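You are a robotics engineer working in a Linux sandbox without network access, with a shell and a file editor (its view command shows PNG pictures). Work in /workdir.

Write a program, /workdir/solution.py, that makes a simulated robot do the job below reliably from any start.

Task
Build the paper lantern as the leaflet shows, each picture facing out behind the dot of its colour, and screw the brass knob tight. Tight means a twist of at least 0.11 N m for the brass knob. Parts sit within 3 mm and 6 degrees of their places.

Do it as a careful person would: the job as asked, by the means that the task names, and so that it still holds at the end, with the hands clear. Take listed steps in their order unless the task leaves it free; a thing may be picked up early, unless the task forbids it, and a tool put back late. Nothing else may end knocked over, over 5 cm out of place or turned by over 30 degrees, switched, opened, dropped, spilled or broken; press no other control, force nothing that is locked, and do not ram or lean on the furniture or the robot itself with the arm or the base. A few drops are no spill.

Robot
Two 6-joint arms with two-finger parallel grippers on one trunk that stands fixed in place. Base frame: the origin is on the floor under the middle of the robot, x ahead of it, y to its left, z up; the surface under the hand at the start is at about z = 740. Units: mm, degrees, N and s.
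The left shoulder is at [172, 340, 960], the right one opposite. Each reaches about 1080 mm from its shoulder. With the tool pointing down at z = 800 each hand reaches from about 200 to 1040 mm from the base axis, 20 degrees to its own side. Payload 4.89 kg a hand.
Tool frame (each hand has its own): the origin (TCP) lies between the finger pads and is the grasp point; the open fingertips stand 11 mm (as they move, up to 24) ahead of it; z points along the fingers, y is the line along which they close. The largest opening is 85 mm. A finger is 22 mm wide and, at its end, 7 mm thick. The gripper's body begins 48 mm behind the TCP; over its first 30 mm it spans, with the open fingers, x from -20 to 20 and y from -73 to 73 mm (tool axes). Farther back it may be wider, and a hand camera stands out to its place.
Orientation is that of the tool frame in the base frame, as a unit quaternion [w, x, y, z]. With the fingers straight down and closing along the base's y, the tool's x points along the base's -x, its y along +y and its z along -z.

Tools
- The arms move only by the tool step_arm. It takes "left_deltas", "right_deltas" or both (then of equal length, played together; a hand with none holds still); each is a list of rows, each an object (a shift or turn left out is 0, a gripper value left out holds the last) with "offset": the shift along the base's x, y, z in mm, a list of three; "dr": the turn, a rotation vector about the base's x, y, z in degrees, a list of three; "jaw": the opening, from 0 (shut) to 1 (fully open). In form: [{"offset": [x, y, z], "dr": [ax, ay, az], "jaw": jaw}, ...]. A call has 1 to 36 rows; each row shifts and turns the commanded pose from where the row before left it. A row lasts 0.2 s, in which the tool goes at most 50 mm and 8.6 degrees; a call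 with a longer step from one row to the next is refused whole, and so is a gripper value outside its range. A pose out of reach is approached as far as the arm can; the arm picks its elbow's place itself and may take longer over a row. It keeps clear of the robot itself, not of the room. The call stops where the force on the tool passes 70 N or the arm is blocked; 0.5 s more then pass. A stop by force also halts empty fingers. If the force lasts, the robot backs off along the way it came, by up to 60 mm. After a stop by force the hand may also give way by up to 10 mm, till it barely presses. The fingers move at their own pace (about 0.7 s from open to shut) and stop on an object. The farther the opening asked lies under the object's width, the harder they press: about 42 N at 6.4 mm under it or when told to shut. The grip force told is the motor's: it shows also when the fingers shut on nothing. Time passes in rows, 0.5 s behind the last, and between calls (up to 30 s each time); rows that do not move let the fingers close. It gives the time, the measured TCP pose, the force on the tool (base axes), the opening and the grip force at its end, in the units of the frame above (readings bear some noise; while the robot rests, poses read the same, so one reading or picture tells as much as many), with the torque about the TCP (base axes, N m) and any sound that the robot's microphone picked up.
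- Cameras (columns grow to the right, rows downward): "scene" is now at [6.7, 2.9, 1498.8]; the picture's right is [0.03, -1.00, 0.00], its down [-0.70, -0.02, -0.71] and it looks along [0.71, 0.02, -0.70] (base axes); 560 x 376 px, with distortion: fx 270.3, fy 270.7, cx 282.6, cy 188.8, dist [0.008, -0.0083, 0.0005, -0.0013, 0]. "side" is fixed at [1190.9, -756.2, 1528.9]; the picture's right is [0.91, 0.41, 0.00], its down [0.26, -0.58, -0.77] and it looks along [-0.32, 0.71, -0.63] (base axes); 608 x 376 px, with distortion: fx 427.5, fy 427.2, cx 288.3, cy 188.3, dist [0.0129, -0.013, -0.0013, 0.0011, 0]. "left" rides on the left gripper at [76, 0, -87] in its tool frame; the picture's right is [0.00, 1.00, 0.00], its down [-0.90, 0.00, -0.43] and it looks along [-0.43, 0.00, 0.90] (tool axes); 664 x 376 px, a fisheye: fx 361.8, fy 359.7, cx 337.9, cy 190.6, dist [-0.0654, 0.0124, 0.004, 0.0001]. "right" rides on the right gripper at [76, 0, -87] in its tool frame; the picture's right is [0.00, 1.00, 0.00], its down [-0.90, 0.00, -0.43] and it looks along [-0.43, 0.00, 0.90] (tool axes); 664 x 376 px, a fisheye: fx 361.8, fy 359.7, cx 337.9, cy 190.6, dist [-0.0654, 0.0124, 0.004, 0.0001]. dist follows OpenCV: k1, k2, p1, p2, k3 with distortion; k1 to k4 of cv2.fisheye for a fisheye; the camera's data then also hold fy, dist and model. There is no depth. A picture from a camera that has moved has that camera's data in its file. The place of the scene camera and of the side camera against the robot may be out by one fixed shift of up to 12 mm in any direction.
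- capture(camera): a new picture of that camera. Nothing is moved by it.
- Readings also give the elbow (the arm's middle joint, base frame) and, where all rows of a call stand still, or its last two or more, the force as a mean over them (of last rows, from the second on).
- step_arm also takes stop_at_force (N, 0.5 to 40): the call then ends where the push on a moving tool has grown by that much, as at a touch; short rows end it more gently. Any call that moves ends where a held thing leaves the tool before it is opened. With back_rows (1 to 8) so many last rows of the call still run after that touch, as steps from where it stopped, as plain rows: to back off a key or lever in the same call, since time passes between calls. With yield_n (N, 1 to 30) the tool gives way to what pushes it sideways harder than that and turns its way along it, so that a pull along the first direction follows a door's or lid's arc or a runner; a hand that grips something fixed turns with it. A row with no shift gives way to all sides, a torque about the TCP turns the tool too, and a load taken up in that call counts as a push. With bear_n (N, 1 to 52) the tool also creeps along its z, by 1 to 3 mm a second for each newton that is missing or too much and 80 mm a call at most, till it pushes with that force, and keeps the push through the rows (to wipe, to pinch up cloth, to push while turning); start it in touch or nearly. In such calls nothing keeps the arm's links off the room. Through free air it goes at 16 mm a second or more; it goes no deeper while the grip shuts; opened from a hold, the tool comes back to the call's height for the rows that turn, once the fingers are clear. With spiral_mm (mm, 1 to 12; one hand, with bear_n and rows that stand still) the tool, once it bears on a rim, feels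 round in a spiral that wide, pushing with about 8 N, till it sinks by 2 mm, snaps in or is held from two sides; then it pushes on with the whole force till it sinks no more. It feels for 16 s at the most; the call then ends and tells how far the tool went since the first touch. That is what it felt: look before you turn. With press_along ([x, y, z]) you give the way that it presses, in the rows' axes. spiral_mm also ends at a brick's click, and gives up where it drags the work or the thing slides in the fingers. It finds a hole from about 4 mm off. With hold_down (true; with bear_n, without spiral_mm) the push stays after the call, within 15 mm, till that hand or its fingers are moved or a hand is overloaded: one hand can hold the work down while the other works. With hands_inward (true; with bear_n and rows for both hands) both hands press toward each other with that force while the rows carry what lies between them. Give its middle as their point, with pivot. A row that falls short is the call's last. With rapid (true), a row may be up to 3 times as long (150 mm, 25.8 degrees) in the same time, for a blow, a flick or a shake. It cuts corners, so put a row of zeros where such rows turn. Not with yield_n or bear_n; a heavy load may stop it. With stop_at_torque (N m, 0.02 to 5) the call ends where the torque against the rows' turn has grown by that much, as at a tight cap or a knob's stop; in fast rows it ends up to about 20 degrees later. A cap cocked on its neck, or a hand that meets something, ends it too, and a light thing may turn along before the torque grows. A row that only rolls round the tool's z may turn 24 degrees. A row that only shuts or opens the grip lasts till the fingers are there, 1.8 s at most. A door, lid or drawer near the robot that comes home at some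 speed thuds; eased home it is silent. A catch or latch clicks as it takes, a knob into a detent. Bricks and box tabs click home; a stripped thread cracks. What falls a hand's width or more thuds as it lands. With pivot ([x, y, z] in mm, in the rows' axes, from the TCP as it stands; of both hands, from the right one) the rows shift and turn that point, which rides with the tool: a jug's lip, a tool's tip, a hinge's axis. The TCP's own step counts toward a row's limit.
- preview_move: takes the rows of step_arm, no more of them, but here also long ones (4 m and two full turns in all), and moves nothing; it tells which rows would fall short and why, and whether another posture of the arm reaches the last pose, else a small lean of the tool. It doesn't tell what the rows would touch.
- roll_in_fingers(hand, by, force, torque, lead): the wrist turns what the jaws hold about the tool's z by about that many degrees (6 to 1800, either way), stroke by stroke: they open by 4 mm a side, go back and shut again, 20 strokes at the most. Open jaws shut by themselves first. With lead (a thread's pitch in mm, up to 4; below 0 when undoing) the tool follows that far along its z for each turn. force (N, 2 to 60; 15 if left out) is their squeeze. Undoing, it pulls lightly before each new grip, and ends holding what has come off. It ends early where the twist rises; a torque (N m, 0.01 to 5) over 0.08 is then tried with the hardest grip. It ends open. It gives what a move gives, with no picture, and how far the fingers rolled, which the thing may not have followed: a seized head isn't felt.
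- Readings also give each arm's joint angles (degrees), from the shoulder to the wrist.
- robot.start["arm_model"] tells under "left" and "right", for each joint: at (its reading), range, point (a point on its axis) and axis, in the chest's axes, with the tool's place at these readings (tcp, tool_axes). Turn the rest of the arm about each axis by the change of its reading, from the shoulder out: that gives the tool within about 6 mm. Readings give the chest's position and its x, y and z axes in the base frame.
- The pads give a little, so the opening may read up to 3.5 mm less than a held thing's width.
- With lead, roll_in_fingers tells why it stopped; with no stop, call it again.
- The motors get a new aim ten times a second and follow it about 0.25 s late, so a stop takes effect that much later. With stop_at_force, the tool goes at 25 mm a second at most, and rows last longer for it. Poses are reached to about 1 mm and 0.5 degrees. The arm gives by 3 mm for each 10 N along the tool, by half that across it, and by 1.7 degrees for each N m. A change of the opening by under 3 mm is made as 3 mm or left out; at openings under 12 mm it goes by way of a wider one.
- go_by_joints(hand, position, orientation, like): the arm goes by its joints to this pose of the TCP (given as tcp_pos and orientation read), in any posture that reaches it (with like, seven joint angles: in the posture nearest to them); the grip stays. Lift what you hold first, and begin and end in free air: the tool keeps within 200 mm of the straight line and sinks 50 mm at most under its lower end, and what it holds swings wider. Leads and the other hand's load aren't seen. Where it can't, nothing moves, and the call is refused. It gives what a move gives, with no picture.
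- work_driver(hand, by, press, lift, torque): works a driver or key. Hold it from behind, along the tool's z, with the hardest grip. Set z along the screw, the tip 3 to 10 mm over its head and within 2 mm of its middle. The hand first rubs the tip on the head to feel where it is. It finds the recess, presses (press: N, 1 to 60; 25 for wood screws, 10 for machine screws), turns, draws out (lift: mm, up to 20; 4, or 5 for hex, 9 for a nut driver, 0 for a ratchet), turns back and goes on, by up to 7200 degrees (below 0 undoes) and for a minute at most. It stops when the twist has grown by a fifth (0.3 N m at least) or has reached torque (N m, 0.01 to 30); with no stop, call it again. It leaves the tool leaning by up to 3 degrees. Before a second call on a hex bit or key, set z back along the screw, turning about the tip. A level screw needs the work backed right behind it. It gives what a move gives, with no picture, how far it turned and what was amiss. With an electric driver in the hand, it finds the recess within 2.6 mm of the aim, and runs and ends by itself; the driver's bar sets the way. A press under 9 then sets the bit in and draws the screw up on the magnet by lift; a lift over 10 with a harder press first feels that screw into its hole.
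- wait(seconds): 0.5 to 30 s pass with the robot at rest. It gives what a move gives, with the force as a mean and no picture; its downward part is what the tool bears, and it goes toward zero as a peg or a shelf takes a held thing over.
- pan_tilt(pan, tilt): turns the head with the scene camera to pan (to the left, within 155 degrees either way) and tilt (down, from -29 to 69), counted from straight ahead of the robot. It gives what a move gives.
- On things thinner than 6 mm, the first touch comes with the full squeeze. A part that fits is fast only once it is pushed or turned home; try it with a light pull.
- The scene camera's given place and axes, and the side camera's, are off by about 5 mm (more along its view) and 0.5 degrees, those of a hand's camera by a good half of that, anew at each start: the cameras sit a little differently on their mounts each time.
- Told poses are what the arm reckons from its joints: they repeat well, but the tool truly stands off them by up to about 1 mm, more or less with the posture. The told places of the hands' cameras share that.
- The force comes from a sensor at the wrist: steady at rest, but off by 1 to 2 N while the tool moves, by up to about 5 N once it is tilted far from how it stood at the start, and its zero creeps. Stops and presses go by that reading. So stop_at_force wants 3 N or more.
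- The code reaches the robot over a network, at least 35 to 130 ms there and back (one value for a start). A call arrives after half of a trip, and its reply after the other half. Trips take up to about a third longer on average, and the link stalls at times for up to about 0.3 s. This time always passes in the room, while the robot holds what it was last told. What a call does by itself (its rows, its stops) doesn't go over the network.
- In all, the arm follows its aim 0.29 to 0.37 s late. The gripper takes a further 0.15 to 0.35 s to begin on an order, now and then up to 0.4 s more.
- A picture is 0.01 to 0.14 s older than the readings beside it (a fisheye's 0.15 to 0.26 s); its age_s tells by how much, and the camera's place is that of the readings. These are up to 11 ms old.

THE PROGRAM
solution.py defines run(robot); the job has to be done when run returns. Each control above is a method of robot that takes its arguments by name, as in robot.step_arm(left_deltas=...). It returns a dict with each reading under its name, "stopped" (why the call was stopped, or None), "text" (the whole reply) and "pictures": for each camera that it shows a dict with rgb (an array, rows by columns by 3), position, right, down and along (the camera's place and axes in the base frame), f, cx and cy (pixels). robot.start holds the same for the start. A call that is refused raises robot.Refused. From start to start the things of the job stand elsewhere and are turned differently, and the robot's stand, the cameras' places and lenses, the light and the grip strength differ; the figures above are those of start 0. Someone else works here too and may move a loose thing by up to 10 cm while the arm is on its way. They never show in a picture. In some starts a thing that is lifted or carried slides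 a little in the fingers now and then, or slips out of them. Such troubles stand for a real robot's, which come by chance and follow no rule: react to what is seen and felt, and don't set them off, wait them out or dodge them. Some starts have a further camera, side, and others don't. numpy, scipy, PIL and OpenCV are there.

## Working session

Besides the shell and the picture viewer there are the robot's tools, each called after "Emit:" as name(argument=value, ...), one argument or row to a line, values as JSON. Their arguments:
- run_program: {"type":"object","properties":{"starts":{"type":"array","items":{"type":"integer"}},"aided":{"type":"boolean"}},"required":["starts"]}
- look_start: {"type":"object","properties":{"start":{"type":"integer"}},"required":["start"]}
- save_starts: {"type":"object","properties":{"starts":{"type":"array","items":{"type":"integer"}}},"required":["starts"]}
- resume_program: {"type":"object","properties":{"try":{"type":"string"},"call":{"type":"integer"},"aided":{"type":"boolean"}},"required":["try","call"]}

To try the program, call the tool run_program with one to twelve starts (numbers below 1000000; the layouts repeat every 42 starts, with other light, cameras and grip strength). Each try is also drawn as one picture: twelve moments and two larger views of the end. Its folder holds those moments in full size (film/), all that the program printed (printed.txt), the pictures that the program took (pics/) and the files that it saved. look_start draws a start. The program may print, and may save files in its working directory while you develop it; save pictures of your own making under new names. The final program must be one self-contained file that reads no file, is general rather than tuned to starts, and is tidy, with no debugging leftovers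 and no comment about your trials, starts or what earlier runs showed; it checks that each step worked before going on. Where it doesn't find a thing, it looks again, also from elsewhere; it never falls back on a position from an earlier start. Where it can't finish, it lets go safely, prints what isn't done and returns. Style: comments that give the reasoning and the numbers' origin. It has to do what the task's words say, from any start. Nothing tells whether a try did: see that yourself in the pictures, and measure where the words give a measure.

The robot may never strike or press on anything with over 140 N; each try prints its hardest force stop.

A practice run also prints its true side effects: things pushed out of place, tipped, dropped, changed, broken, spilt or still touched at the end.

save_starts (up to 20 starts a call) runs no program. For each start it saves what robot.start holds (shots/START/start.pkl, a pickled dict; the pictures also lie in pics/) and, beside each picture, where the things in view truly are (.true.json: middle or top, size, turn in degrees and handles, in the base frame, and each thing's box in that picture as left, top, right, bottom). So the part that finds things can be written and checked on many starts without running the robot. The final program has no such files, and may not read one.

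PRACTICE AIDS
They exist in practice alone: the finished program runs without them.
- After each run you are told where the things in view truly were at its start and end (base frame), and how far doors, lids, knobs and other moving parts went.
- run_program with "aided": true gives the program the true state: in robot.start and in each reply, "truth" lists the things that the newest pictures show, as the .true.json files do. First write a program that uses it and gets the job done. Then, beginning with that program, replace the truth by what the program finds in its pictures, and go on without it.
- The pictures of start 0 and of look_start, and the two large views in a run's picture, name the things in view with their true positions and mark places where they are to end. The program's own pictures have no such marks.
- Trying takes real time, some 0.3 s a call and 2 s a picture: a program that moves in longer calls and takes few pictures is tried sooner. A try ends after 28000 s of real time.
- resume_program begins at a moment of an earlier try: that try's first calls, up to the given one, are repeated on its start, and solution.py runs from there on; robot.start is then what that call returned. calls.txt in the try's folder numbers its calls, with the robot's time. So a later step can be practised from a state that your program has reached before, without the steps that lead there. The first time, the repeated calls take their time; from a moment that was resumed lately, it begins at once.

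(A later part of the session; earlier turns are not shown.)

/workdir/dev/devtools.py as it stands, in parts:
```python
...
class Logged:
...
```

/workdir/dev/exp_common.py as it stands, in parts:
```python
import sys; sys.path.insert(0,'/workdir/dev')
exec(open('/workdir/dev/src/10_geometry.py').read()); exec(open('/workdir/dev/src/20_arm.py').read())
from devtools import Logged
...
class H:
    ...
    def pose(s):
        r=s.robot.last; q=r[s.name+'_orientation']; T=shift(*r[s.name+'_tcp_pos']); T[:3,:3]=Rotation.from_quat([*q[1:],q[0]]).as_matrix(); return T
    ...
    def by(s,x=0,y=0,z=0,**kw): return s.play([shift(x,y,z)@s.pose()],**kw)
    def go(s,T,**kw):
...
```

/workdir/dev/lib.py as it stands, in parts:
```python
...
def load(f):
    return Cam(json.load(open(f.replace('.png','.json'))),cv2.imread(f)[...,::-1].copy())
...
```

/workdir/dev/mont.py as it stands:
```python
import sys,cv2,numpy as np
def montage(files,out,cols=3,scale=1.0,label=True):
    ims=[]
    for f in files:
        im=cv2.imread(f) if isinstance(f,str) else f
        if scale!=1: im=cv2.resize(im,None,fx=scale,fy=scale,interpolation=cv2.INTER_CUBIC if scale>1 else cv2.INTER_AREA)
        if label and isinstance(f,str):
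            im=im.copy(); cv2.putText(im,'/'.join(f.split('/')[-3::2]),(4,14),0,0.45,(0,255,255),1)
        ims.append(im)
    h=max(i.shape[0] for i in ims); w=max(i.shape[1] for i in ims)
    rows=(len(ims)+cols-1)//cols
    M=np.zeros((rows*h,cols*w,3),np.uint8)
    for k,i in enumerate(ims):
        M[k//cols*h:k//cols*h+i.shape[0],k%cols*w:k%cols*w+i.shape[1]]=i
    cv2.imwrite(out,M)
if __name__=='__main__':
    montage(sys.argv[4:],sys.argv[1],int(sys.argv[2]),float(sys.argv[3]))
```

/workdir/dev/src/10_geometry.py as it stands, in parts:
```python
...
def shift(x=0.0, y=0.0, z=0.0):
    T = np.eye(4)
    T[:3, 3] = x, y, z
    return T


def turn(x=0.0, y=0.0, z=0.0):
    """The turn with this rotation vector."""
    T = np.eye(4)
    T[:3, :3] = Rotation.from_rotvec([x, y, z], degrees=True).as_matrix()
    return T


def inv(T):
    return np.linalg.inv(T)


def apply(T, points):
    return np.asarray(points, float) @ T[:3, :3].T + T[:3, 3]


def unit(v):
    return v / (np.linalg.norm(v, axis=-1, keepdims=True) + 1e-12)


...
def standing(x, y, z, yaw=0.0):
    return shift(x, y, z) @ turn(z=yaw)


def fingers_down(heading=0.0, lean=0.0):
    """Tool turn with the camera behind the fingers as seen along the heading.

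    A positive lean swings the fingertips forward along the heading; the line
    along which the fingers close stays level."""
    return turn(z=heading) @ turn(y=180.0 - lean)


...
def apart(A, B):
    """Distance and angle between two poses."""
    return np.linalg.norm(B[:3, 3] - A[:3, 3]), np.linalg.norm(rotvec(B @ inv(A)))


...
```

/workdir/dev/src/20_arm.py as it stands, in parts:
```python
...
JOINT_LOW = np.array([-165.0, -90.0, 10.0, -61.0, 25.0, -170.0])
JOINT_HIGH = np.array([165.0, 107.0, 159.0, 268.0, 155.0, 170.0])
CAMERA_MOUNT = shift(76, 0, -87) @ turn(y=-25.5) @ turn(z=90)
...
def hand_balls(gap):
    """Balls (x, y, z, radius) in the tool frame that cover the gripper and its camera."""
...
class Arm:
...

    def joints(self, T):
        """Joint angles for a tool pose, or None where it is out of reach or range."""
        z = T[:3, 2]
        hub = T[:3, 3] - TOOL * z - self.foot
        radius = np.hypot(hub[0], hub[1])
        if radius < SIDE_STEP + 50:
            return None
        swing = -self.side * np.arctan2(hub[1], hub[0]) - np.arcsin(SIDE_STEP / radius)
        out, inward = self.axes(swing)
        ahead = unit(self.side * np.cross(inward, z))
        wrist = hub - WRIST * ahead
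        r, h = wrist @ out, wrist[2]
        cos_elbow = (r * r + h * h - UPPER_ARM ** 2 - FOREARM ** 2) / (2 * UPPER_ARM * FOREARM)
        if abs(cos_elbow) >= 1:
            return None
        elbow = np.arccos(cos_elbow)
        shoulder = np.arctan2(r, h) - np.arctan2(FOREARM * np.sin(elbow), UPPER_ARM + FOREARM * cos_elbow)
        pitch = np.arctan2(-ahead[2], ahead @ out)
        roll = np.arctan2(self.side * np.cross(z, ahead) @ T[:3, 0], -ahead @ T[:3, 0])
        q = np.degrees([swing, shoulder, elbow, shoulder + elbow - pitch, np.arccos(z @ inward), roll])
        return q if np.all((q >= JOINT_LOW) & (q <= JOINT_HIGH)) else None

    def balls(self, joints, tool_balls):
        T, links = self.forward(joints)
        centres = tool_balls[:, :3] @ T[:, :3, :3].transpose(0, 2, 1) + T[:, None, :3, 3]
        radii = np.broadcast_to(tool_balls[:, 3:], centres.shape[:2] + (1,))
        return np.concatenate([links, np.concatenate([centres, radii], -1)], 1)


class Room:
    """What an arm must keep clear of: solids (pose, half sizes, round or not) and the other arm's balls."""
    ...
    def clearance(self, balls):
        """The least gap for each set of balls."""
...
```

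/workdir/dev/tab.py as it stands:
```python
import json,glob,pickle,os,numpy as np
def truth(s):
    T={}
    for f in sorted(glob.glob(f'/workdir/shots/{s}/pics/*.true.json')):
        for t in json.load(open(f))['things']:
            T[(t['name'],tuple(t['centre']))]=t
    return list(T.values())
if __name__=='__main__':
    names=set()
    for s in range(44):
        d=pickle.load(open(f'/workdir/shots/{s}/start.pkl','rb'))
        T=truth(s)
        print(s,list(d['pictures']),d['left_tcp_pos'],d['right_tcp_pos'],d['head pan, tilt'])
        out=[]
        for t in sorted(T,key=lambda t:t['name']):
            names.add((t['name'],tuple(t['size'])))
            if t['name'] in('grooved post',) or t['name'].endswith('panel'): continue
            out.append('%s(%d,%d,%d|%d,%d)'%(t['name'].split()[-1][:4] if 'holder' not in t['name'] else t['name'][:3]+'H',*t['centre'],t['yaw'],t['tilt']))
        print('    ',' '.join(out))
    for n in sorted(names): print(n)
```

```bash
cd /workdir; paste <(head -60 runs/018*/printed.txt | cut -c1-75| awk '{printf "%-75s\n",$0}') <(head -60 runs/019*/printed.txt | cut -c1-75)
```

```text
==> runs/018_start1/printed.txt <==                                        	
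arrive [0.2 0.6 0.5] [-0.14  0.08  0.02]                                   	
still [0.1 0.6 0.5] [-0.14  0.08  0.02]                                    	
still [0.1 0.6 0.5] [-0.14  0.08  0.02]                                    	
still [0.1 0.6 0.5] [-0.14  0.08  0.02]                                    	
[0, 0, 5] [0.1 0.7 0.1] [-0.14  0.08  0.02]                                	
[0, 0, 5] [0.  0.8 0. ] [-0.14  0.08  0.02]                                	
[0, 0, 5] [0.  0.8 0.5] [-0.14  0.08  0.02]                                	
[0, 0, 20] [0.  0.9 0.3] [-0.14  0.08  0.02]                               	
[0, 0, 20] [0.  0.9 0. ] [-0.14  0.08  0.02]                               	
[5, 0, 0] [-0.2  0.9  0.1] [-0.14  0.08  0.02]                             	
[5, 0, 0] [ 0.3  0.7 -0.3] [-0.14  0.08  0.02]                             	
[-5, 0, 0] [ 0.1  0.3 -0.3] [-0.14  0.08  0.02]                            	
[0, 5, 0] [ 0.   0.5 -0.2] [-0.14  0.08  0.02]                             	
[0, 5, 0] [0.  0.4 0.2] [-0.14  0.08  0.02]                                	
[0, -5, 0] [-0.4  0.3 -0.1] [-0.14  0.08  0.02]                            	
[0, 0, 2] [-0.4  0.3  0.2] [-0.14  0.08  0.02]                             	
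[0, 0, 2] [-0.4  0.3  0. ] [-0.14  0.08  0.02]                             	
slow [-0.3  0.4  0.3] [-0.14  0.08  0.02]                                  	
slow [-0.3  0.5  0.3] [-0.14  0.08  0.02]                                  	
slow [-0.2  0.6 -0.1] [-0.14  0.08  0.02]                                  	
step down [-0.1  0.5 -0.1] [-0.14  0.08  0.02]                             	
step down [-0.2  0.8 -0.1] [-0.14  0.08  0.02]                             	
step down [0.  0.5 0. ] [-0.14  0.08  0.02]                                	
step down [-0.1  0.4 -0.1] [-0.14  0.08  0.02]                             	
step down [-0.2  0.7  0. ] [-0.14  0.08  0.02]                             	
step down [-0.2  0.9 -0.2] [-0.14  0.08  0.02]                             	
step down [-0.2  0.7 -0.1] [-0.14  0.08  0.02]                             	
step down [ 0.   0.7 -0.1] [-0.14  0.08  0.02]                             	
step x [-0.25  0.7   0.  ] [-0.14  0.08  0.02]                             	
step x [-0.6  0.7  0. ] [-0.14  0.08  0.02]                                	
step x [-0.85  0.7   0.  ] [-0.14  0.08  0.02]                             	
step x [ 0.   0.7 -0.1] [-0.14  0.08  0.02]                                	
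step x [-0.25  0.7   0.  ] [-0.14  0.08  0.02]                             	
step x [-0.5  0.6  0. ] [-0.14  0.08  0.02]                                	
step x [-0.85  0.6   0.  ] [-0.14  0.08  0.02]                             	
step x [-1.   0.6  0. ] [-0.14  0.08  0.02]                                	
step y [-1.    0.45  0.  ] [-0.14  0.08  0.02]                             	
step y [-1.   0.1  0. ] [-0.14  0.08  0.02]                                	
step y [-1.   -0.15  0.  ] [-0.14  0.08  0.02]                             	
step y [-0.3  0.1  0.1] [-0.14  0.08  0.02]                                	
step y [-0.3  -0.15  0.1 ] [-0.14  0.08  0.02]                             	
step y [-0.3 -0.4  0.1] [-0.14  0.08  0.02]                                	
step y [-0.4   0.15  0.1 ] [-0.14  0.08  0.02]                             	
step y [-0.4 -0.1  0.1] [-0.14  0.08  0.02]                                	
slow saf [-0.4  0.   0.1] [-0.14  0.08  0.02]                              	
slow saf [-0.4  0.1 -0.1] [-0.14  0.08  0.02]                              	
slow saf [-0.4  0.2  0. ] [-0.14  0.08  0.02]                              	
clock: 85.2                                                                	
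left_tcp_pos: [751.6, -17.8, 972.0]                                        	
left_orientation: [-0.001, -0.259, 0.966, -0.001]                          	
left_ft_force: [0.1, 0.1, 0.1]                                             	
left_mean force: [0.06, 0.1, 0.12]                                         	
left_wrist_torque: [-0.01, 0.01, 0.01]                                     	
left_finger_gap: 85.2                                                      	
left_grip_force: 0.0                                                       	
left_joint angles: [22.8, 48.2, 0.0, 46.1, 94.2, 89.8, 52.8]               	
left_elbow: [349.2, 290.9, 1243.0]                                         	
right_tcp_pos: [565.2, -245.0, 984.2]                                      	
right_orientation: [0.0, -0.001, 1.0, -0.001]                              	
right_ft_force: [-0.4, 0.0, 0.2]                                           	
                                                                           	
==> runs/018_start45/printed.txt <==                                       	
arrive [0.1 0.  0.2] [-0.06  0.22  0.13]                                   	
still [0.  0.  0.2] [-0.06  0.22  0.02]                                    	
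still [0.  0.1 0.2] [-0.06  0.22  0.02]                                    	
still [0.  0.1 0.2] [-0.06  0.22  0.02]                                    	
[0, 0, 5] [-0.1  0.1 -0.1] [-0.06  0.22  0.02]                             	
[0, 0, 5] [-0.1  0.2 -0.2] [-0.06  0.22  0.02]                             	
[0, 0, 5] [-0.2  0.2  0.5] [-0.06  0.22  0.02]                             	
[0, 0, 20] [0.  0.1 0. ] [-0.06  0.22  0.02]                               	
[0, 0, 20] [-0.1  0.2  0.4] [-0.06  0.22  0.02]                            	
[5, 0, 0] [0.4 0.1 0.4] [-0.06  0.22  0.02]                                	
[5, 0, 0] [0.1 0.1 0.2] [-0.06  0.22  0.02]                                	
[-5, 0, 0] [-0.2 -0.1  0.3] [-0.06  0.22  0.02]                            	
[0, 5, 0] [-0.4 -0.1  0. ] [-0.06  0.22  0.02]                             	
[0, 5, 0] [-0.4 -0.1  0.1] [-0.06  0.22  0.02]                             	
[0, -5, 0] [-0.6 -0.2  0.1] [-0.06  0.22  0.02]                            	
[0, 0, 2] [-0.6 -0.3  0.2] [-0.06  0.22  0.02]                             	
[0, 0, 2] [-0.6 -0.3  0.3] [-0.06  0.22  0.02]                             	
slow [ 0.2 -0.3 -0.3] [-0.06  0.22  0.02]                                  	
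slow [-0.1 -0.2  0.4] [-0.06  0.22  0.02]                                  	
slow [ 0.  -0.2  0.3] [-0.06  0.22  0.02]                                  	
step down [ 0.2 -0.2  0.2] [-0.06  0.22  0.02]                             	
step down [ 0.4 -0.3  0.3] [-0.06  0.22  0.02]                             	
step down [ 0.2 -0.2  0.3] [-0.06  0.22  0.02]                             	
step down [ 0.2 -0.5  0.1] [-0.06  0.22  0.02]                             	
step down [ 0.1 -0.2  0.4] [-0.06  0.22  0.02]                             	
step down [ 0.3 -0.1  0.5] [-0.06  0.22  0.02]                             	
step down [ 0.1 -0.1  0.3] [-0.06  0.22  0.02]                             	
step down [ 0.1 -0.2  0.4] [-0.06  0.22  0.02]                             	
step x [-0.15 -0.2   0.5 ] [-0.06  0.22  0.02]                             	
step x [-0.4 -0.2  0.5] [-0.06  0.22  0.02]                                	
step x [-0.65 -0.2   0.5 ] [-0.06  0.22  0.02]                             	
step x [-0.9 -0.2  0.5] [-0.06  0.22  0.02]                                	
step x [-0.25 -0.2   0.3 ] [-0.06  0.22  0.02]                             	
step x [-0.5 -0.2  0.4] [-0.06  0.22  0.02]                                	
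step x [-0.75 -0.2   0.4 ] [-0.06  0.22  0.02]                             	
step x [-1.  -0.2  0.4] [-0.06  0.22  0.02]                                	
step y [-1.   -0.45  0.4 ] [-0.06  0.22  0.02]                             	
step y [-0.6  0.   0.6] [-0.06  0.22  0.02]                                	
step y [-0.6  -0.25  0.6 ] [-0.06  0.22  0.02]                             	
step y [-0.6 -0.5  0.6] [-0.06  0.22  0.02]                                	
step y [-0.6  -0.75  0.6 ] [-0.06  0.22  0.02]                             	
step y [-0.6 -1.   0.6] [-0.06  0.22  0.02]                                	
step y [-0.3   0.05  0.6 ] [-0.06  0.22  0.02]                             	
step y [-0.3 -0.2  0.5] [-0.06  0.22  0.02]                                	
slow saf [-0.2 -0.2  0.4] [-0.06  0.22  0.02]                              	
slow saf [-0.1 -0.1  0.3] [-0.06  0.22  0.02]                              	
slow saf [-0.1 -0.1  0.1] [-0.06  0.22  0.02]                              	
clock: 82.0                                                                	
left_tcp_pos: [751.9, -18.1, 972.1]                                        	
left_orientation: [-0.002, -0.259, 0.966, 0.0]                             	
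left_ft_force: [-0.2, 0.1, 0.6]                                            	
left_mean force: [-0.19, -0.03, 0.69]                                      	
left_wrist_torque: [-0.02, -0.03, 0.0]                                     	
left_finger_gap: 85.1                                                      	
left_grip_force: 0.0                                                       	
left_joint angles: [22.9, 48.3, 0.0, 45.9, 94.1, 89.8, 52.9]               	
left_elbow: [350.0, 290.0, 1243.1]                                         	
right_tcp_pos: [647.9, -388.9, 1004.4]                                     	
right_orientation: [0.0, 0.0, 1.0, -0.001]                                 	
right_ft_force: [-0.5, 0.2, -0.2]                                          	head: cannot open 'runs/019*/printed.txt' for reading: No such file or directory
```

```bash
cd /workdir; cat > /tmp/m.py <<'EOF'
import pickle,numpy as np
exec(open('/workdir/dev/src/10_geometry.py').read())
np.set_printoptions(precision=4,suppress=True)
for s in (0,1,2,3):
    st=pickle.load(open('shots/%d/start.pkl'%s,'rb'))
    for h in('left','right'):
        p=st['pictures'][h]; C=np.eye(4); C[:3,:3]=np.array([p['right'],p['down'],p['along']]).T; C[:3,3]=p['position']
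        q=st[h+'_orientation']; T=shift(*st[h+'_tcp_pos']); T[:3,:3]=Rotation.from_quat([*q[1:],q[0]]).as_matrix()
        M=inv(T)@C; print(M[:3,3],np.degrees(np.arcsin(M[0,2])),q,{k:v for k,v in p.items() if k not in('rgb','position','right','down','along')})
print(st.keys())
EOF
python /tmp/m.py; grep -h "allow a turn" runs/0*/printed.txt | head -3; grep -o "stopped in row.*" runs/0*/log.txt runs/0*/printed.txt | cut -d: -f2- | sed 's/row [0-9]*//' | sort | uniq -c | sort -rn | head -12 | cut -c1-400
```

```text
[ 76.1   0.1 -86.3] -25.55644051391349 [0.0, 0.0, 1.0, 0.0] {'f': 361.8, 'cx': 337.9, 'cy': 190.6, 'fy': 359.7, 'dist': array([-0.0654,  0.0124,  0.004 ,  0.0001]), 'model': 'fisheye', 'age_s': 0.199}
[ 76.5   0.7 -87.3] -25.53103940526608 [0.0, 0.0, 1.0, 0.0] {'f': 361.8, 'cx': 337.9, 'cy': 190.6, 'fy': 359.7, 'dist': array([-0.0654,  0.0124,  0.004 ,  0.0001]), 'model': 'fisheye', 'age_s': 0.2}
[ 76.128    0.2159 -86.0527] -25.422797464345788 [0.001, 0.0, 1.0, 0.003] {'f': 361.8, 'cx': 337.9, 'cy': 190.6, 'fy': 359.7, 'dist': array([-0.0654,  0.0124,  0.004 ,  0.0001]), 'model': 'fisheye', 'age_s': 0.198}
[ 76.3988   0.5778 -87.5012] -25.448544877924736 [0.0, -0.001, 1.0, -0.001] {'f': 361.8, 'cx': 337.9, 'cy': 190.6, 'fy': 359.7, 'dist': array([-0.0654,  0.0124,  0.004 ,  0.0001]), 'model': 'fisheye', 'age_s': 0.223}
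[ 76.1   0.3 -86.3] -25.51834086808454 [0.0, 0.0, 1.0, 0.0] {'f': 361.8, 'cx': 337.9, 'cy': 190.6, 'fy': 359.7, 'dist': array([-0.0654,  0.0124,  0.004 ,  0.0001]), 'model': 'fisheye', 'age_s': 0.221}
[ 76.6   0.7 -87.1] -25.454868311605917 [0.0, 0.0, 1.0, 0.0] {'f': 361.8, 'cx': 337.9, 'cy': 190.6, 'fy': 359.7, 'dist': array([-0.0654,  0.0124,  0.004 ,  0.0001]), 'model': 'fisheye', 'age_s': 0.246}
[ 76.2   0.  -86.1] -25.486600400037513 [0.0, 0.0, 1.0, 0.0] {'f': 361.8, 'cx': 337.9, 'cy': 190.6, 'fy': 359.7, 'dist': array([-0.0654,  0.0124,  0.004 ,  0.0001]), 'model': 'fisheye', 'age_s': 0.181}
[ 76.4263   0.7221 -87.6516] -25.416336724441773 [0.001, 0.001, 1.0, 0.001] {'f': 361.8, 'cx': 337.9, 'cy': 190.6, 'fy': 359.7, 'dist': array([-0.0654,  0.0124,  0.004 ,  0.0001]), 'model': 'fisheye', 'age_s': 0.24}
dict_keys(['stopped', 'text', 'clock', 'left_tcp_pos', 'left_orientation', 'left_ft_force', 'left_wrist_torque', 'left_finger_gap', 'left_grip_force', 'left_joint angles', 'left_elbow', 'right_tcp_pos', 'right_orientation', 'right_ft_force', 'right_wrist_torque', 'right_finger_gap', 'right_grip_force', 'right_joint angles', 'right_elbow', 'chest position', 'chest axes', 'head pan, tilt', 'pictures', 'arm_model'])
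right joints allow a turn about the tool's z of: [150.0, -190.0]
dict_keys(['stopped', 'text', 'clock', 'left_tcp_pos', 'left_orientation', 'left_ft_force', 'left_wrist_torque', 'left_finger_gap', 'left_grip_force', 'left_joint angles', 'left_elbow', 'right_tcp_pos', 'right_orientation', 'right_ft_force', 'right_wrist_torque', 'right_finger_gap', 'right_grip_force', 'right_joint angles', 'right_elbow', "right joints allow a turn about the tool's z of", 'chest position', 'chest axes', 'head pan, tilt', 'truth', 'pictures'])
left joints allow a turn about the tool's z of: [220.0, -120.0]
      9 stopped in  (right hand): the force on the tool changed by as much as was asked; the commanded pose now lies on the row's line, as far along as the tool got 
      8 stopped in  (left hand): the force on the tool changed by as much as was asked; the commanded pose now lies on the row's line, as far along as the tool got 
      7 stopped in  (right hand): the force on the tool changed by as much as was asked; the commanded pose now lies on the row's line, as far along as the tool got hardest press of base, trunk or arm so far:37 N
      2 stopped in  (left hand): the force on the tool changed by as much as was asked; the commanded pose now lies on the row's line, as far along as the tool got hardest press of base, trunk or arm so far:37 N
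      1 stopped in  (right hand): the arm was blocked (forearm on something outside); the commanded pose is now the measured one the right forearm leant on something, up to 43 N: stops so far:1
      1 stopped in  (left hand): the torque grew by the amount asked; the commanded pose is now the measured one 
      1 stopped in  (left hand): it sank and bears again, or is held from two sides; the commanded pose is now the measured one the left tool went since the first touch:[-0.5, -2.3, -11.0]
      1 stopped in  (left hand): it sank and bears again, or is held from two sides; the commanded pose is now the measured one the left tool went since the first touch:[-0.4, 2.6, -10.8]
```

```bash
cd /workdir; python - <<'EOF'
p='dev/src/20_arm.py'; s=open(p).read()
s=s.replace('''    def joints(self, T):
        """Joint angles for a tool pose, or None where it is out of reach or range."""''','''    def joints(self, T, slack=0.0):
        """Joint angles for a tool pose, or None where it is out of reach or range."""''')
s=s.replace("return q if np.all((q >= JOINT_LOW) & (q <= JOINT_HIGH)) else None","return q if np.all((q >= JOINT_LOW - slack) & (q <= JOINT_HIGH + slack)) else None")
open(p,'w').write(s)
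EOF
cat > dev/collect.py <<'EOF'
exec(open('/workdir/dev/exp_common.py').read())
import json,pickle,os
def aimed(target,dist,heading,lean):
    T=fingers_down(heading,lean); C=T@CAMERA_MOUNT
    return shift(*(np.array(target,float)-C[:3,3]-C[:3,2]*dist))@T
def run(robot):
    robot=Logged(robot,False); L,R=H(robot,'left'),H(robot,'right'); hands=(L,R)
    things={}; tags={}
    def snap(h,tag):
        h.snap(); tags[robot.n]=tag
        for t in robot.seen: things[(t['name'],tuple(np.round(np.array(t['centre'][:2])/20)))]=t
    H.solids=[(shift(765,0,875),(535,420,135),False),(shift(700,700,1000),(900,100,900),False)]
    for h in hands: h.by(z=1110-h.pose()[2,3])
    H.solids=H.solids[:1]
    def park(h): h.go(standing(330,430*h.arm.side,1130)@fingers_down())
    park(R)
    for h in hands:
        s=h.arm.side
        for x,y,z,lean in ((520,140,1120,-10),(730,140,1075,-5),(760,420,1075,-10),(500,420,1110,-10)):
            h.go(shift(x,y*s,z)@fingers_down(0,lean)); snap(h,'survey')
        park(h)
    robot.capture(camera='scene'); tags[robot.n]='scene'
    T=list(things.values()); base=[t for t in T if 'base' in t['name']][0]
    B=standing(*base['centre'][:2],0,base['yaw'])
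    H.solids=[(B@shift(800,0,1000),(100,900,900),False)]
    for t in T:
        if 'knob' not in t['name']: H.solids.append((standing(*t['centre'],t['yaw']),np.array(t['size'])/2,False))
    if not any('leaflet' in t['name'] for t in T): H.solids.append((B@shift(0,345,873),(350,130,133),False))
    def room(h):
        o=R if h is L else L
        return Room(H.solids+[(shift(700,0,640),(900,900,100),False)],o.arm.balls(o.q(),hand_balls(85))[0])
    def ok(h,P,m=15):
        q=h.arm.joints(P)
        return q is not None and room(h).clearance(h.arm.balls([q],hand_balls(85)))[0]>m
    rng=np.random.default_rng(int(B[0,3]+robot.start['left_tcp_pos'][0]))
    for h in hands:
        c=[aimed([*B[:2,3],758],190,hd,ln) for hd in range(0,360,30) for ln in (-40,-20,0,20)]
        c=[P for P in c if ok(h,P)]; sel=[min(c,key=lambda P:apart(P,fingers_down())[1])]
        while len(sel)<6: sel.append(max(c,key=lambda P:min(min(apart(P,Q)[1],100)+50*np.linalg.norm(P[:3,2]-Q[:3,2]) for Q in sel)))
        for P in sorted(sel,key=lambda P:h.arm.joints(P)[5]):
            try: h.go(P); snap(h,'calib')
            except AssertionError: pass
        done=set()
        for t in sorted(T,key=lambda t:t['centre'][1]):
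            n=t['name']
            if 'holder' in n or 'leaflet' in n or 'base' in n: continue
            if (t['centre'][1]>B[1,3])!=(h is L): continue
            z={'candle':775,'chimney':800,'post':862,'panel':856,'frame':766,'lid':776,'knob':770}[n.split()[-1]]
            yaws=[t['yaw']+90*k for k in range(4)] if n.split()[-1] in('post','frame','lid') else [t['yaw'],t['yaw']+180] if 'panel' in n else range(0,360,45)
            c=[(abs(ln)+rng.uniform(0,20),standing(*t['centre'][:2],z+55)@turn(z=a)@shift(0,48*('frame' in n),0)@fingers_down(0,ln)) for a in yaws for ln in (0,15,-15,30,-30)]
            c=[P for _,P in sorted(c,key=lambda p:p[0]) if ok(h,P,8)]
            if c:
                try: h.go(c[0]); snap(h,n+' %d %d'%tuple(t['centre'][:2]))
                except AssertionError: pass
        park(h)
    pickle.dump(dict(tags=tags,things=list(things.values()),start={k:v for k,v in robot.start.items() if k!='truth'}),open('info.pkl','wb'))
EOF
echo "exec(open('/workdir/dev/collect.py').read())" > solution.py
```

```text
(no output)
```

Emit:
run_program(
  starts=[100,94,77,166],
  aided=true,
)

```text
start 100: the program ran to its end; ended at 161 s after 73 calls; force stops 0; side effects: none; picture: runs/019_start100/film.png
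truly, at the start (base frame, mm): battery candle middle [433.0, 117.0, 765.0], turned -162.0 degrees; frosted glass chimney middle [961.0, 159.0, 773.0], turned -149.0 degrees; grooved post middle [793.0, 316.0, 812.0], turned 83.0 degrees; grooved post middle [743.0, 322.0, 812.0], turned -7.0 degrees; grooved post middle [693.0, 329.0, 812.0], turned -97.0 degrees; grooved post middle [644.0, 335.0, 812.0], turned -7.0 degrees; yellow ginkgo panel middle [685.0, -405.0, 800.0], turned 87.0 degrees; red maple panel middle [558.0, -445.0, 800.0], turned 87.0 degrees; green bamboo panel middle [679.0, -513.0, 800.0], turned 87.0 degrees; purple violet panel middle [563.0, -337.0, 800.0], turned 87.0 degrees; top frame middle [833.0, -364.0, 745.0], turned -141.0 degrees; lantern lid middle [794.0, 142.0, 757.0], turned 53.0 degrees; brass knob middle [618.0, -89.0, 751.0], turned 22.0 degrees; leaflet middle [397.0, -187.0, 873.0], turned 96.0 degrees; panel holder middle [561.0, -391.0, 754.0], turned 87.0 degrees; panel holder middle [682.0, -459.0, 754.0], turned 87.0 degrees
truly, at the end (base frame, mm): battery candle middle [433.0, 117.0, 765.0], turned -162.0 degrees; frosted glass chimney middle [961.0, 159.0, 773.0], turned -149.0 degrees; grooved post middle [793.0, 316.0, 812.0], turned 83.0 degrees; grooved post middle [743.0, 322.0, 812.0], turned -7.0 degrees; grooved post middle [693.0, 329.0, 812.0], turned -97.0 degrees; grooved post middle [644.0, 335.0, 812.0], turned -7.0 degrees; yellow ginkgo panel middle [685.0, -405.0, 800.0], turned 87.0 degrees; red maple panel middle [558.0, -445.0, 800.0], turned 87.0 degrees; green bamboo panel middle [679.0, -513.0, 800.0], turned 87.0 degrees; purple violet panel middle [563.0, -337.0, 800.0], turned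 87.0 degrees; top frame middle [833.0, -364.0, 745.0], turned -141.0 degrees; lantern lid middle [794.0, 142.0, 757.0], turned 53.0 degrees; brass knob middle [618.0, -89.0, 751.0], turned 22.0 degrees; leaflet middle [397.0, -187.0, 873.0], turned 96.0 degrees; panel holder middle [561.0, -391.0, 754.0], turned 87.0 degrees

start 94: the program ran to its end; ended at 159 s after 75 calls; force stops 0; side effects: none; picture: runs/019_start94/film.png
truly, at the start (base frame, mm): battery candle middle [746.0, -130.0, 765.0], turned -69.0 degrees; frosted glass chimney middle [626.0, -234.0, 773.0], turned 86.0 degrees; grooved post middle [669.0, -475.0, 812.0], turned -70.0 degrees; grooved post middle [716.0, -458.0, 812.0], turned -160.0 degrees; grooved post middle [763.0, -442.0, 812.0], turned 110.0 degrees; grooved post middle [810.0, -425.0, 812.0], turned -160.0 degrees; yellow ginkgo panel middle [627.0, 370.0, 800.0], turned -69.0 degrees; red maple panel middle [806.0, 370.0, 800.0], turned -92.0 degrees; green bamboo panel middle [589.0, 471.0, 800.0], turned -69.0 degrees; purple violet panel middle [802.0, 262.0, 800.0], turned -92.0 degrees; top frame middle [496.0, 177.0, 745.0], turned -117.0 degrees; lantern lid middle [454.0, 11.0, 757.0], turned -23.0 degrees; brass knob middle [756.0, 38.0, 751.0], turned 112.0 degrees; post holder middle [739.0, -450.0, 749.0], turned -70.0 degrees; panel holder middle [608.0, 420.0, 754.0], turned -69.0 degrees; panel holder middle [804.0, 316.0, 754.0], turned -92.0 degrees
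truly, at the end (base frame, mm): battery candle middle [746.0, -130.0, 765.0], turned -69.0 degrees; frosted glass chimney middle [626.0, -234.0, 773.0], turned 86.0 degrees; grooved post middle [669.0, -475.0, 812.0], turned -70.0 degrees; grooved post middle [716.0, -458.0, 812.0], turned -160.0 degrees; grooved post middle [763.0, -442.0, 812.0], turned 110.0 degrees; grooved post middle [810.0, -425.0, 812.0], turned -160.0 degrees; yellow ginkgo panel middle [627.0, 370.0, 800.0], turned -69.0 degrees; red maple panel middle [806.0, 370.0, 800.0], turned -92.0 degrees; green bamboo panel middle [589.0, 471.0, 800.0], turned -69.0 degrees; purple violet panel middle [802.0, 262.0, 800.0], turned -92.0 degrees; top frame middle [496.0, 177.0, 745.0], turned -117.0 degrees; lantern lid middle [454.0, 11.0, 757.0], turned -23.0 degrees; brass knob middle [756.0, 38.0, 751.0], turned 112.0 degrees

start 77: the program ran to its end; ended at 136 s after 73 calls; force stops 0; side effects: none; picture: runs/019_start77/film.png
truly, at the start (base frame, mm): battery candle middle [1044.0, -96.0, 765.0], turned -14.0 degrees; frosted glass chimney middle [650.0, 390.0, 773.0], turned -78.0 degrees; grooved post middle [1010.0, 431.0, 812.0], turned 102.0 degrees; grooved post middle [961.0, 421.0, 812.0], turned 12.0 degrees; grooved post middle [912.0, 410.0, 812.0], turned -78.0 degrees; grooved post middle [863.0, 400.0, 812.0], turned 12.0 degrees; yellow ginkgo panel middle [851.0, -415.0, 800.0], turned 114.0 degrees; red maple panel middle [719.0, -437.0, 800.0], turned 95.0 degrees; green bamboo panel middle [896.0, -514.0, 800.0], turned 114.0 degrees; purple violet panel middle [710.0, -329.0, 800.0], turned 95.0 degrees; top frame middle [946.0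, -257.0, 745.0], turned 91.0 degrees; lantern lid middle [815.0, 221.0, 757.0], turned -100.0 degrees; brass knob middle [842.0, 102.0, 751.0], turned -164.0 degrees; leaflet middle [559.0, -102.0, 873.0], turned 93.0 degrees; panel holder middle [715.0, -383.0, 754.0], turned 95.0 degrees
truly, at the end (base frame, mm): battery candle middle [1044.0, -96.0, 765.0], turned -14.0 degrees; frosted glass chimney middle [650.0, 390.0, 773.0], turned -78.0 degrees; grooved post middle [1010.0, 431.0, 812.0], turned 102.0 degrees; grooved post middle [961.0, 421.0, 812.0], turned 12.0 degrees; grooved post middle [912.0, 410.0, 812.0], turned -78.0 degrees; grooved post middle [863.0, 400.0, 812.0], turned 12.0 degrees; yellow ginkgo panel middle [851.0, -415.0, 800.0], turned 114.0 degrees; red maple panel middle [719.0, -437.0, 800.0], turned 95.0 degrees; green bamboo panel middle [896.0, -514.0, 800.0], turned 114.0 degrees; purple violet panel middle [710.0, -329.0, 800.0], turned 95.0 degrees; top frame middle [946.0, -257.0, 745.0], turned 91.0 degrees; lantern lid middle [815.0, 221.0, 757.0], turned -100.0 degrees; brass knob middle [842.0, 102.0, 751.0], turned -164.0 degrees

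start 166: the program ran to its end; ended at 146 s after 74 calls; force stops 0; side effects: none; picture: runs/019_start166/film.png
truly, at the start (base frame, mm): battery candle middle [740.0, 109.0, 765.0], turned -44.0 degrees; frosted glass chimney middle [840.0, 123.0, 773.0], turned 56.0 degrees; grooved post middle [985.0, 320.0, 812.0], turned 84.0 degrees; grooved post middle [936.0, 325.0, 812.0], turned -6.0 degrees; grooved post middle [886.0, 330.0, 812.0], turned -96.0 degrees; grooved post middle [836.0, 335.0, 812.0], turned -6.0 degrees; yellow ginkgo panel middle [844.0, -467.0, 800.0], turned 109.0 degrees; red maple panel middle [711.0, -436.0, 800.0], turned 79.0 degrees; green bamboo panel middle [879.0, -569.0, 800.0], turned 109.0 degrees; purple violet panel middle [732.0, -330.0, 800.0], turned 79.0 degrees; top frame middle [1065.0, -238.0, 745.0], turned 4.0 degrees; lantern lid middle [649.0, 219.0, 757.0], turned -94.0 degrees; brass knob middle [758.0, -93.0, 751.0], turned -39.0 degrees; panel holder middle [721.0, -383.0, 754.0], turned 79.0 degrees; panel holder middle [862.0, -518.0, 754.0], turned 109.0 degrees; leaflet middle [531.0, -86.0, 873.0], turned 91.0 degrees
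truly, at the end (base frame, mm): battery candle middle [740.0, 109.0, 765.0], turned -44.0 degrees; frosted glass chimney middle [840.0, 123.0, 773.0], turned 56.0 degrees; grooved post middle [985.0, 320.0, 812.0], turned 84.0 degrees; grooved post middle [936.0, 325.0, 812.0], turned -6.0 degrees; grooved post middle [886.0, 330.0, 812.0], turned -96.0 degrees; grooved post middle [836.0, 335.0, 812.0], turned -6.0 degrees; yellow ginkgo panel middle [844.0, -467.0, 800.0], turned 109.0 degrees; red maple panel middle [711.0, -436.0, 800.0], turned 79.0 degrees; green bamboo panel middle [879.0, -569.0, 800.0], turned 109.0 degrees; purple violet panel middle [732.0, -330.0, 800.0], turned 79.0 degrees; top frame middle [1065.0, -238.0, 745.0], turned 4.0 degrees; lantern lid middle [649.0, 219.0, 757.0], turned -94.0 degrees; brass knob middle [758.0, -93.0, 751.0], turned -39.0 degrees
```

```bash
cd /workdir; ls runs/019*/cap | wc -l
```

```text
140
```

```bash
cd /workdir; cat > dev/show.py <<'EOF'
import sys,pickle,cv2,glob
sys.path.insert(0,'/workdir/dev')
from mont import montage
run=glob.glob('/workdir/runs/*%s'%sys.argv[1])[0]; cols=int(sys.argv[2]); sc=float(sys.argv[3]); ims=[]
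info=pickle.load(open(run+'/info.pkl','rb'))
for n,t in info['tags'].items():
    if any(k in t for k in sys.argv[4:]):
        im=pickle.load(open('%s/cap/%04d.pkl'%(run,int(n)),'rb'))['pic']['rgb'][...,::-1].copy()
        cv2.putText(im,'%d %s'%(n,t),(3,14),0,.5,(0,255,255)); ims.append(im)
montage(ims,'/tmp/m.png',cols,sc)
EOF
python dev/show.py 019_start100 3 1 survey scene
```

```text
(no output)
```

View /tmp/m.png

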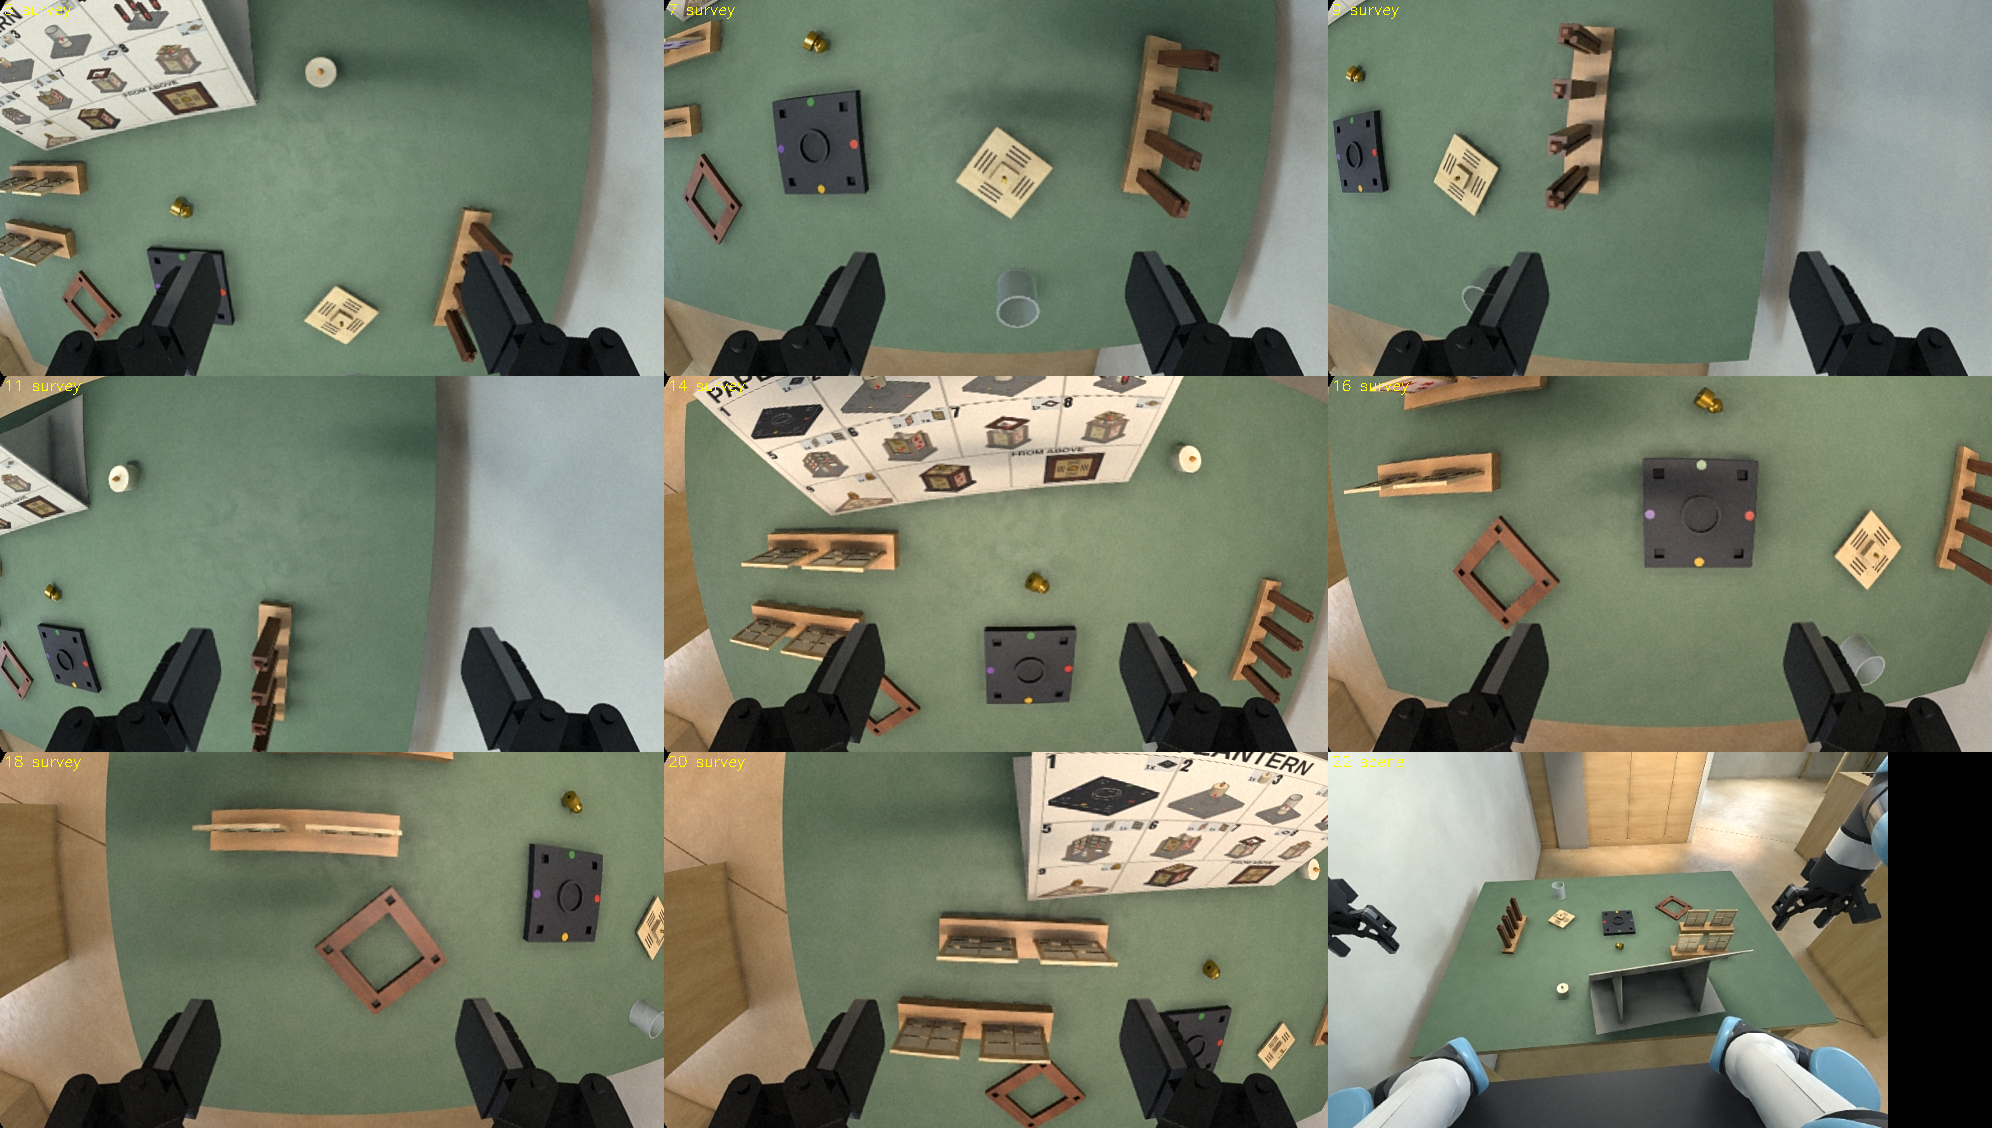

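```bash
cd /workdir; python dev/show.py 019_start77 3 1 post panel lid knob chimney frame candle
```

```text
(no output)
```

View /tmp/m.png

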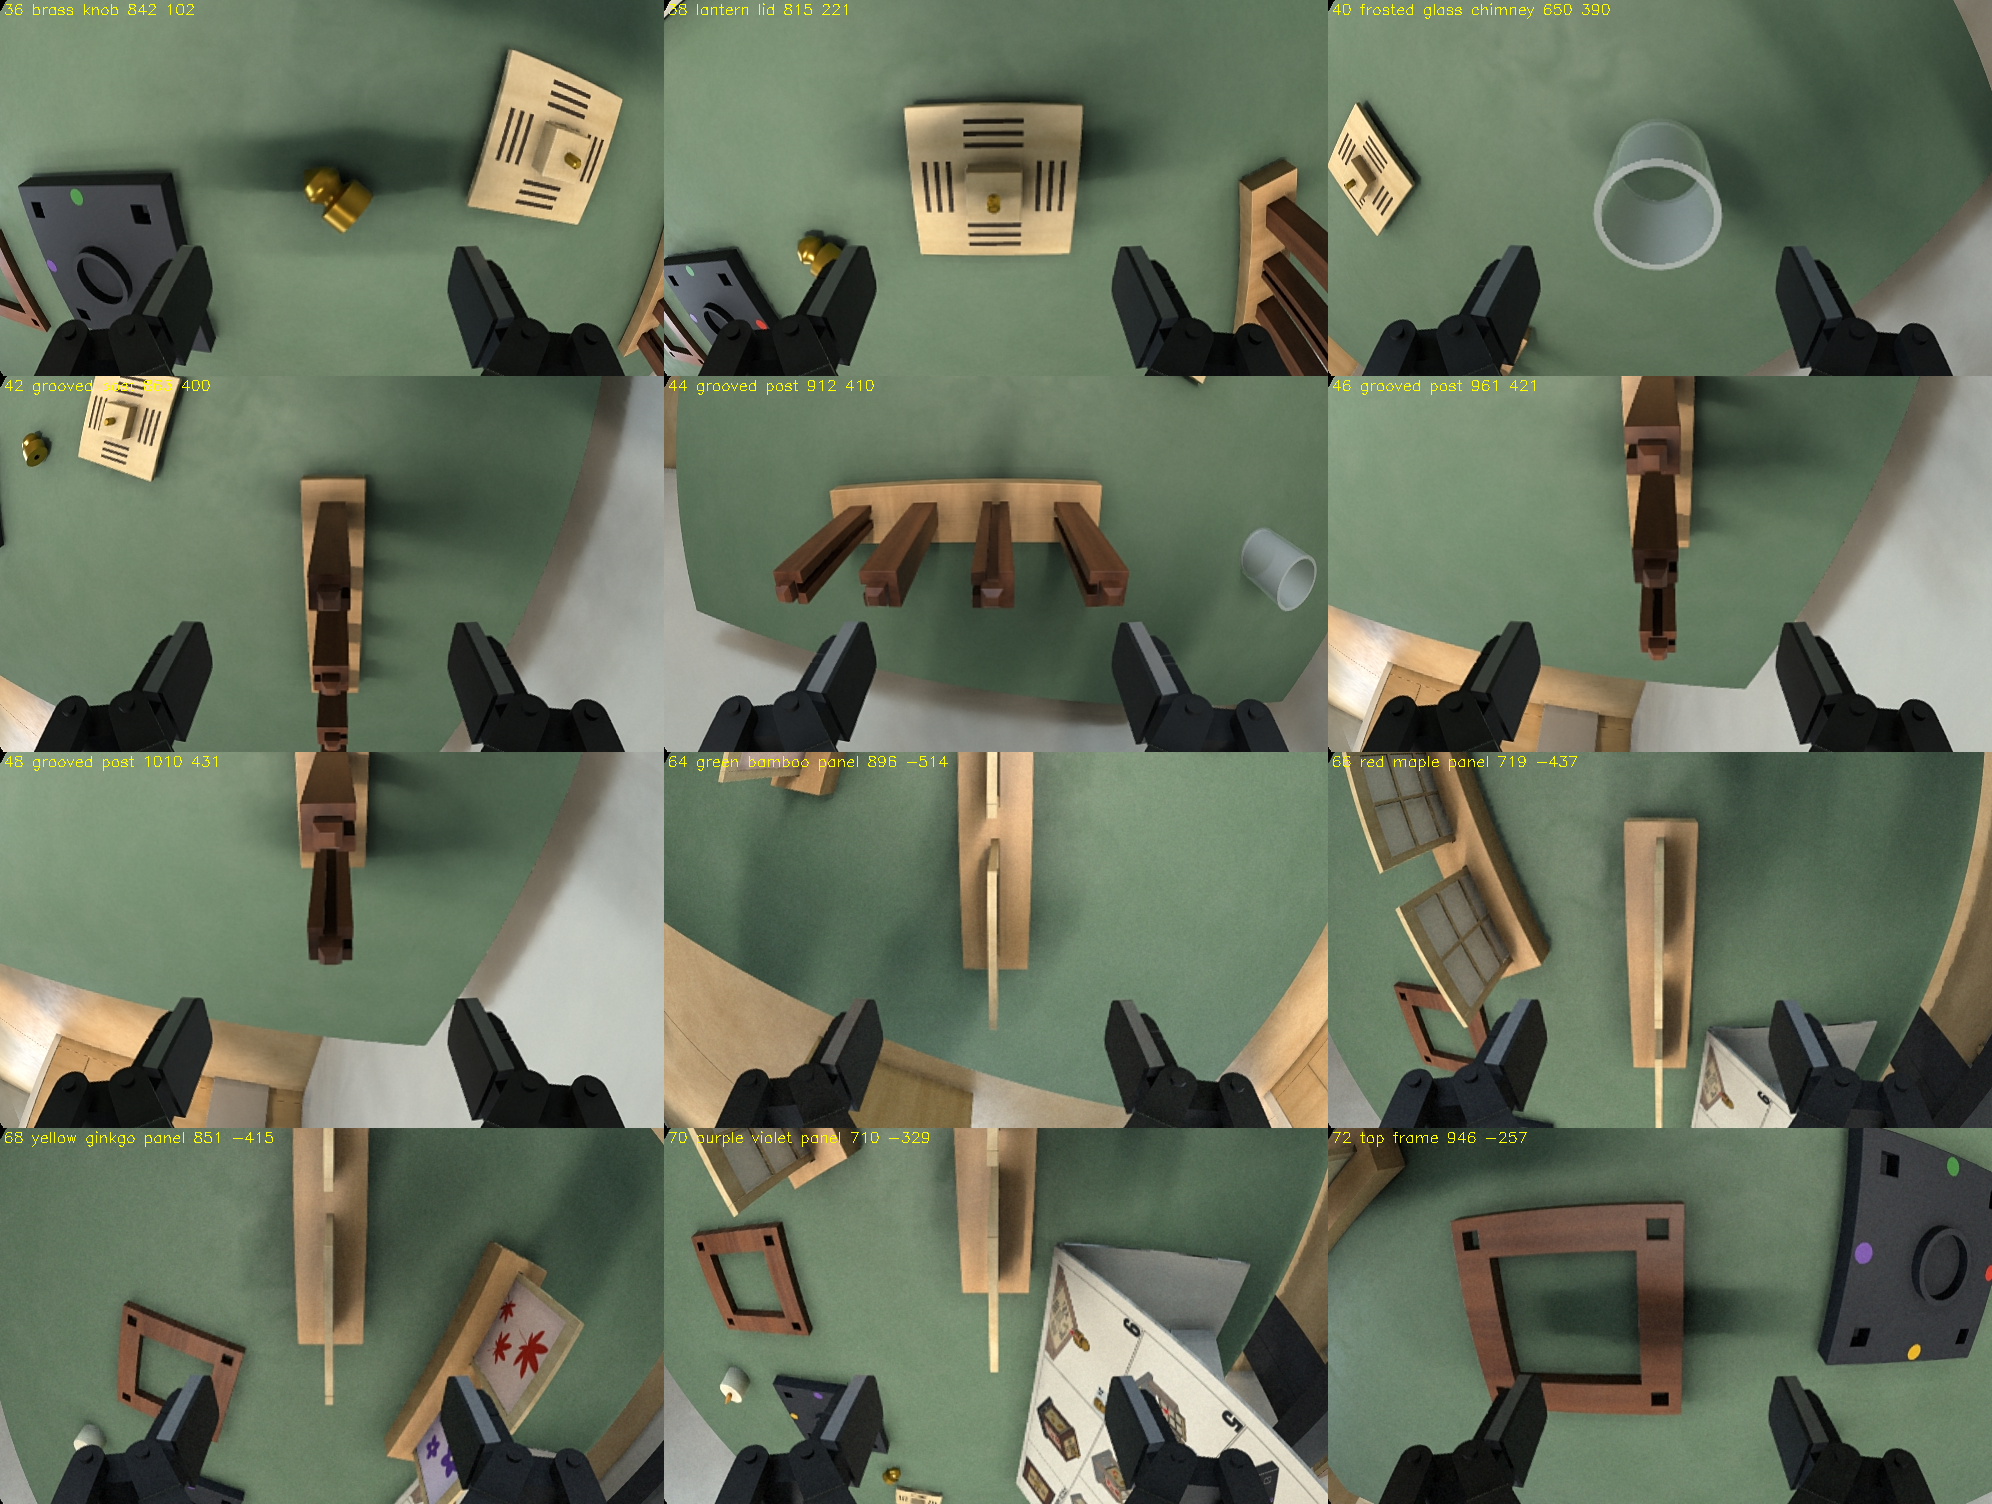

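```bash
cd /workdir; python - <<'EOF'
p='dev/collect.py'; s=open(p).read()
s=s.replace('''def aimed(target,dist,heading,lean):
    T=fingers_down(heading,lean); C=T@CAMERA_MOUNT
''','''def aimed(target,dist,heading,lean,ax=0,ay=0):
    T=fingers_down(heading,lean); C=T@CAMERA_MOUNT@turn(ay,ax,0)
''')
s=s.replace('''        done=set()
''','''        for t in T:
            if 'holder' not in t['name'] or (t['centre'][1]>B[1,3])!=(h is L): continue
            F=standing(*t['centre'][:2],810,t['yaw'])
            dirs=[apply(F,[0,-1,1.1])] if 'panel' in t['name'] else [apply(F,[1,0,1.6]),apply(F,[-1,0,1.6])]
            for d in dirs:
                d=unit(d-F[:3,3])
                c=[(np.degrees(np.arccos(unit(apply(P@CAMERA_MOUNT,[0,0,0])-F[:3,3])@d))+0.2*abs(ax)+0.1*abs(ay)+0.05*abs(ln),P) for hd in range(0,360,20) for ln in (-40,-25,-10,5,20) for ax in (-20,0,20) for ay in (0,14) for P in [aimed(F[:3,3],250,hd,ln,ax,ay)]]
                for m,P in sorted(c,key=lambda p:p[0]):
                    if ok(h,P):
                        try: h.go(P); snap(h,'side '+t['name']+' %d'%m); break
                        except AssertionError: pass
''')
open(p,'w').write(s)
EOF
```

```text
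(no output)
```

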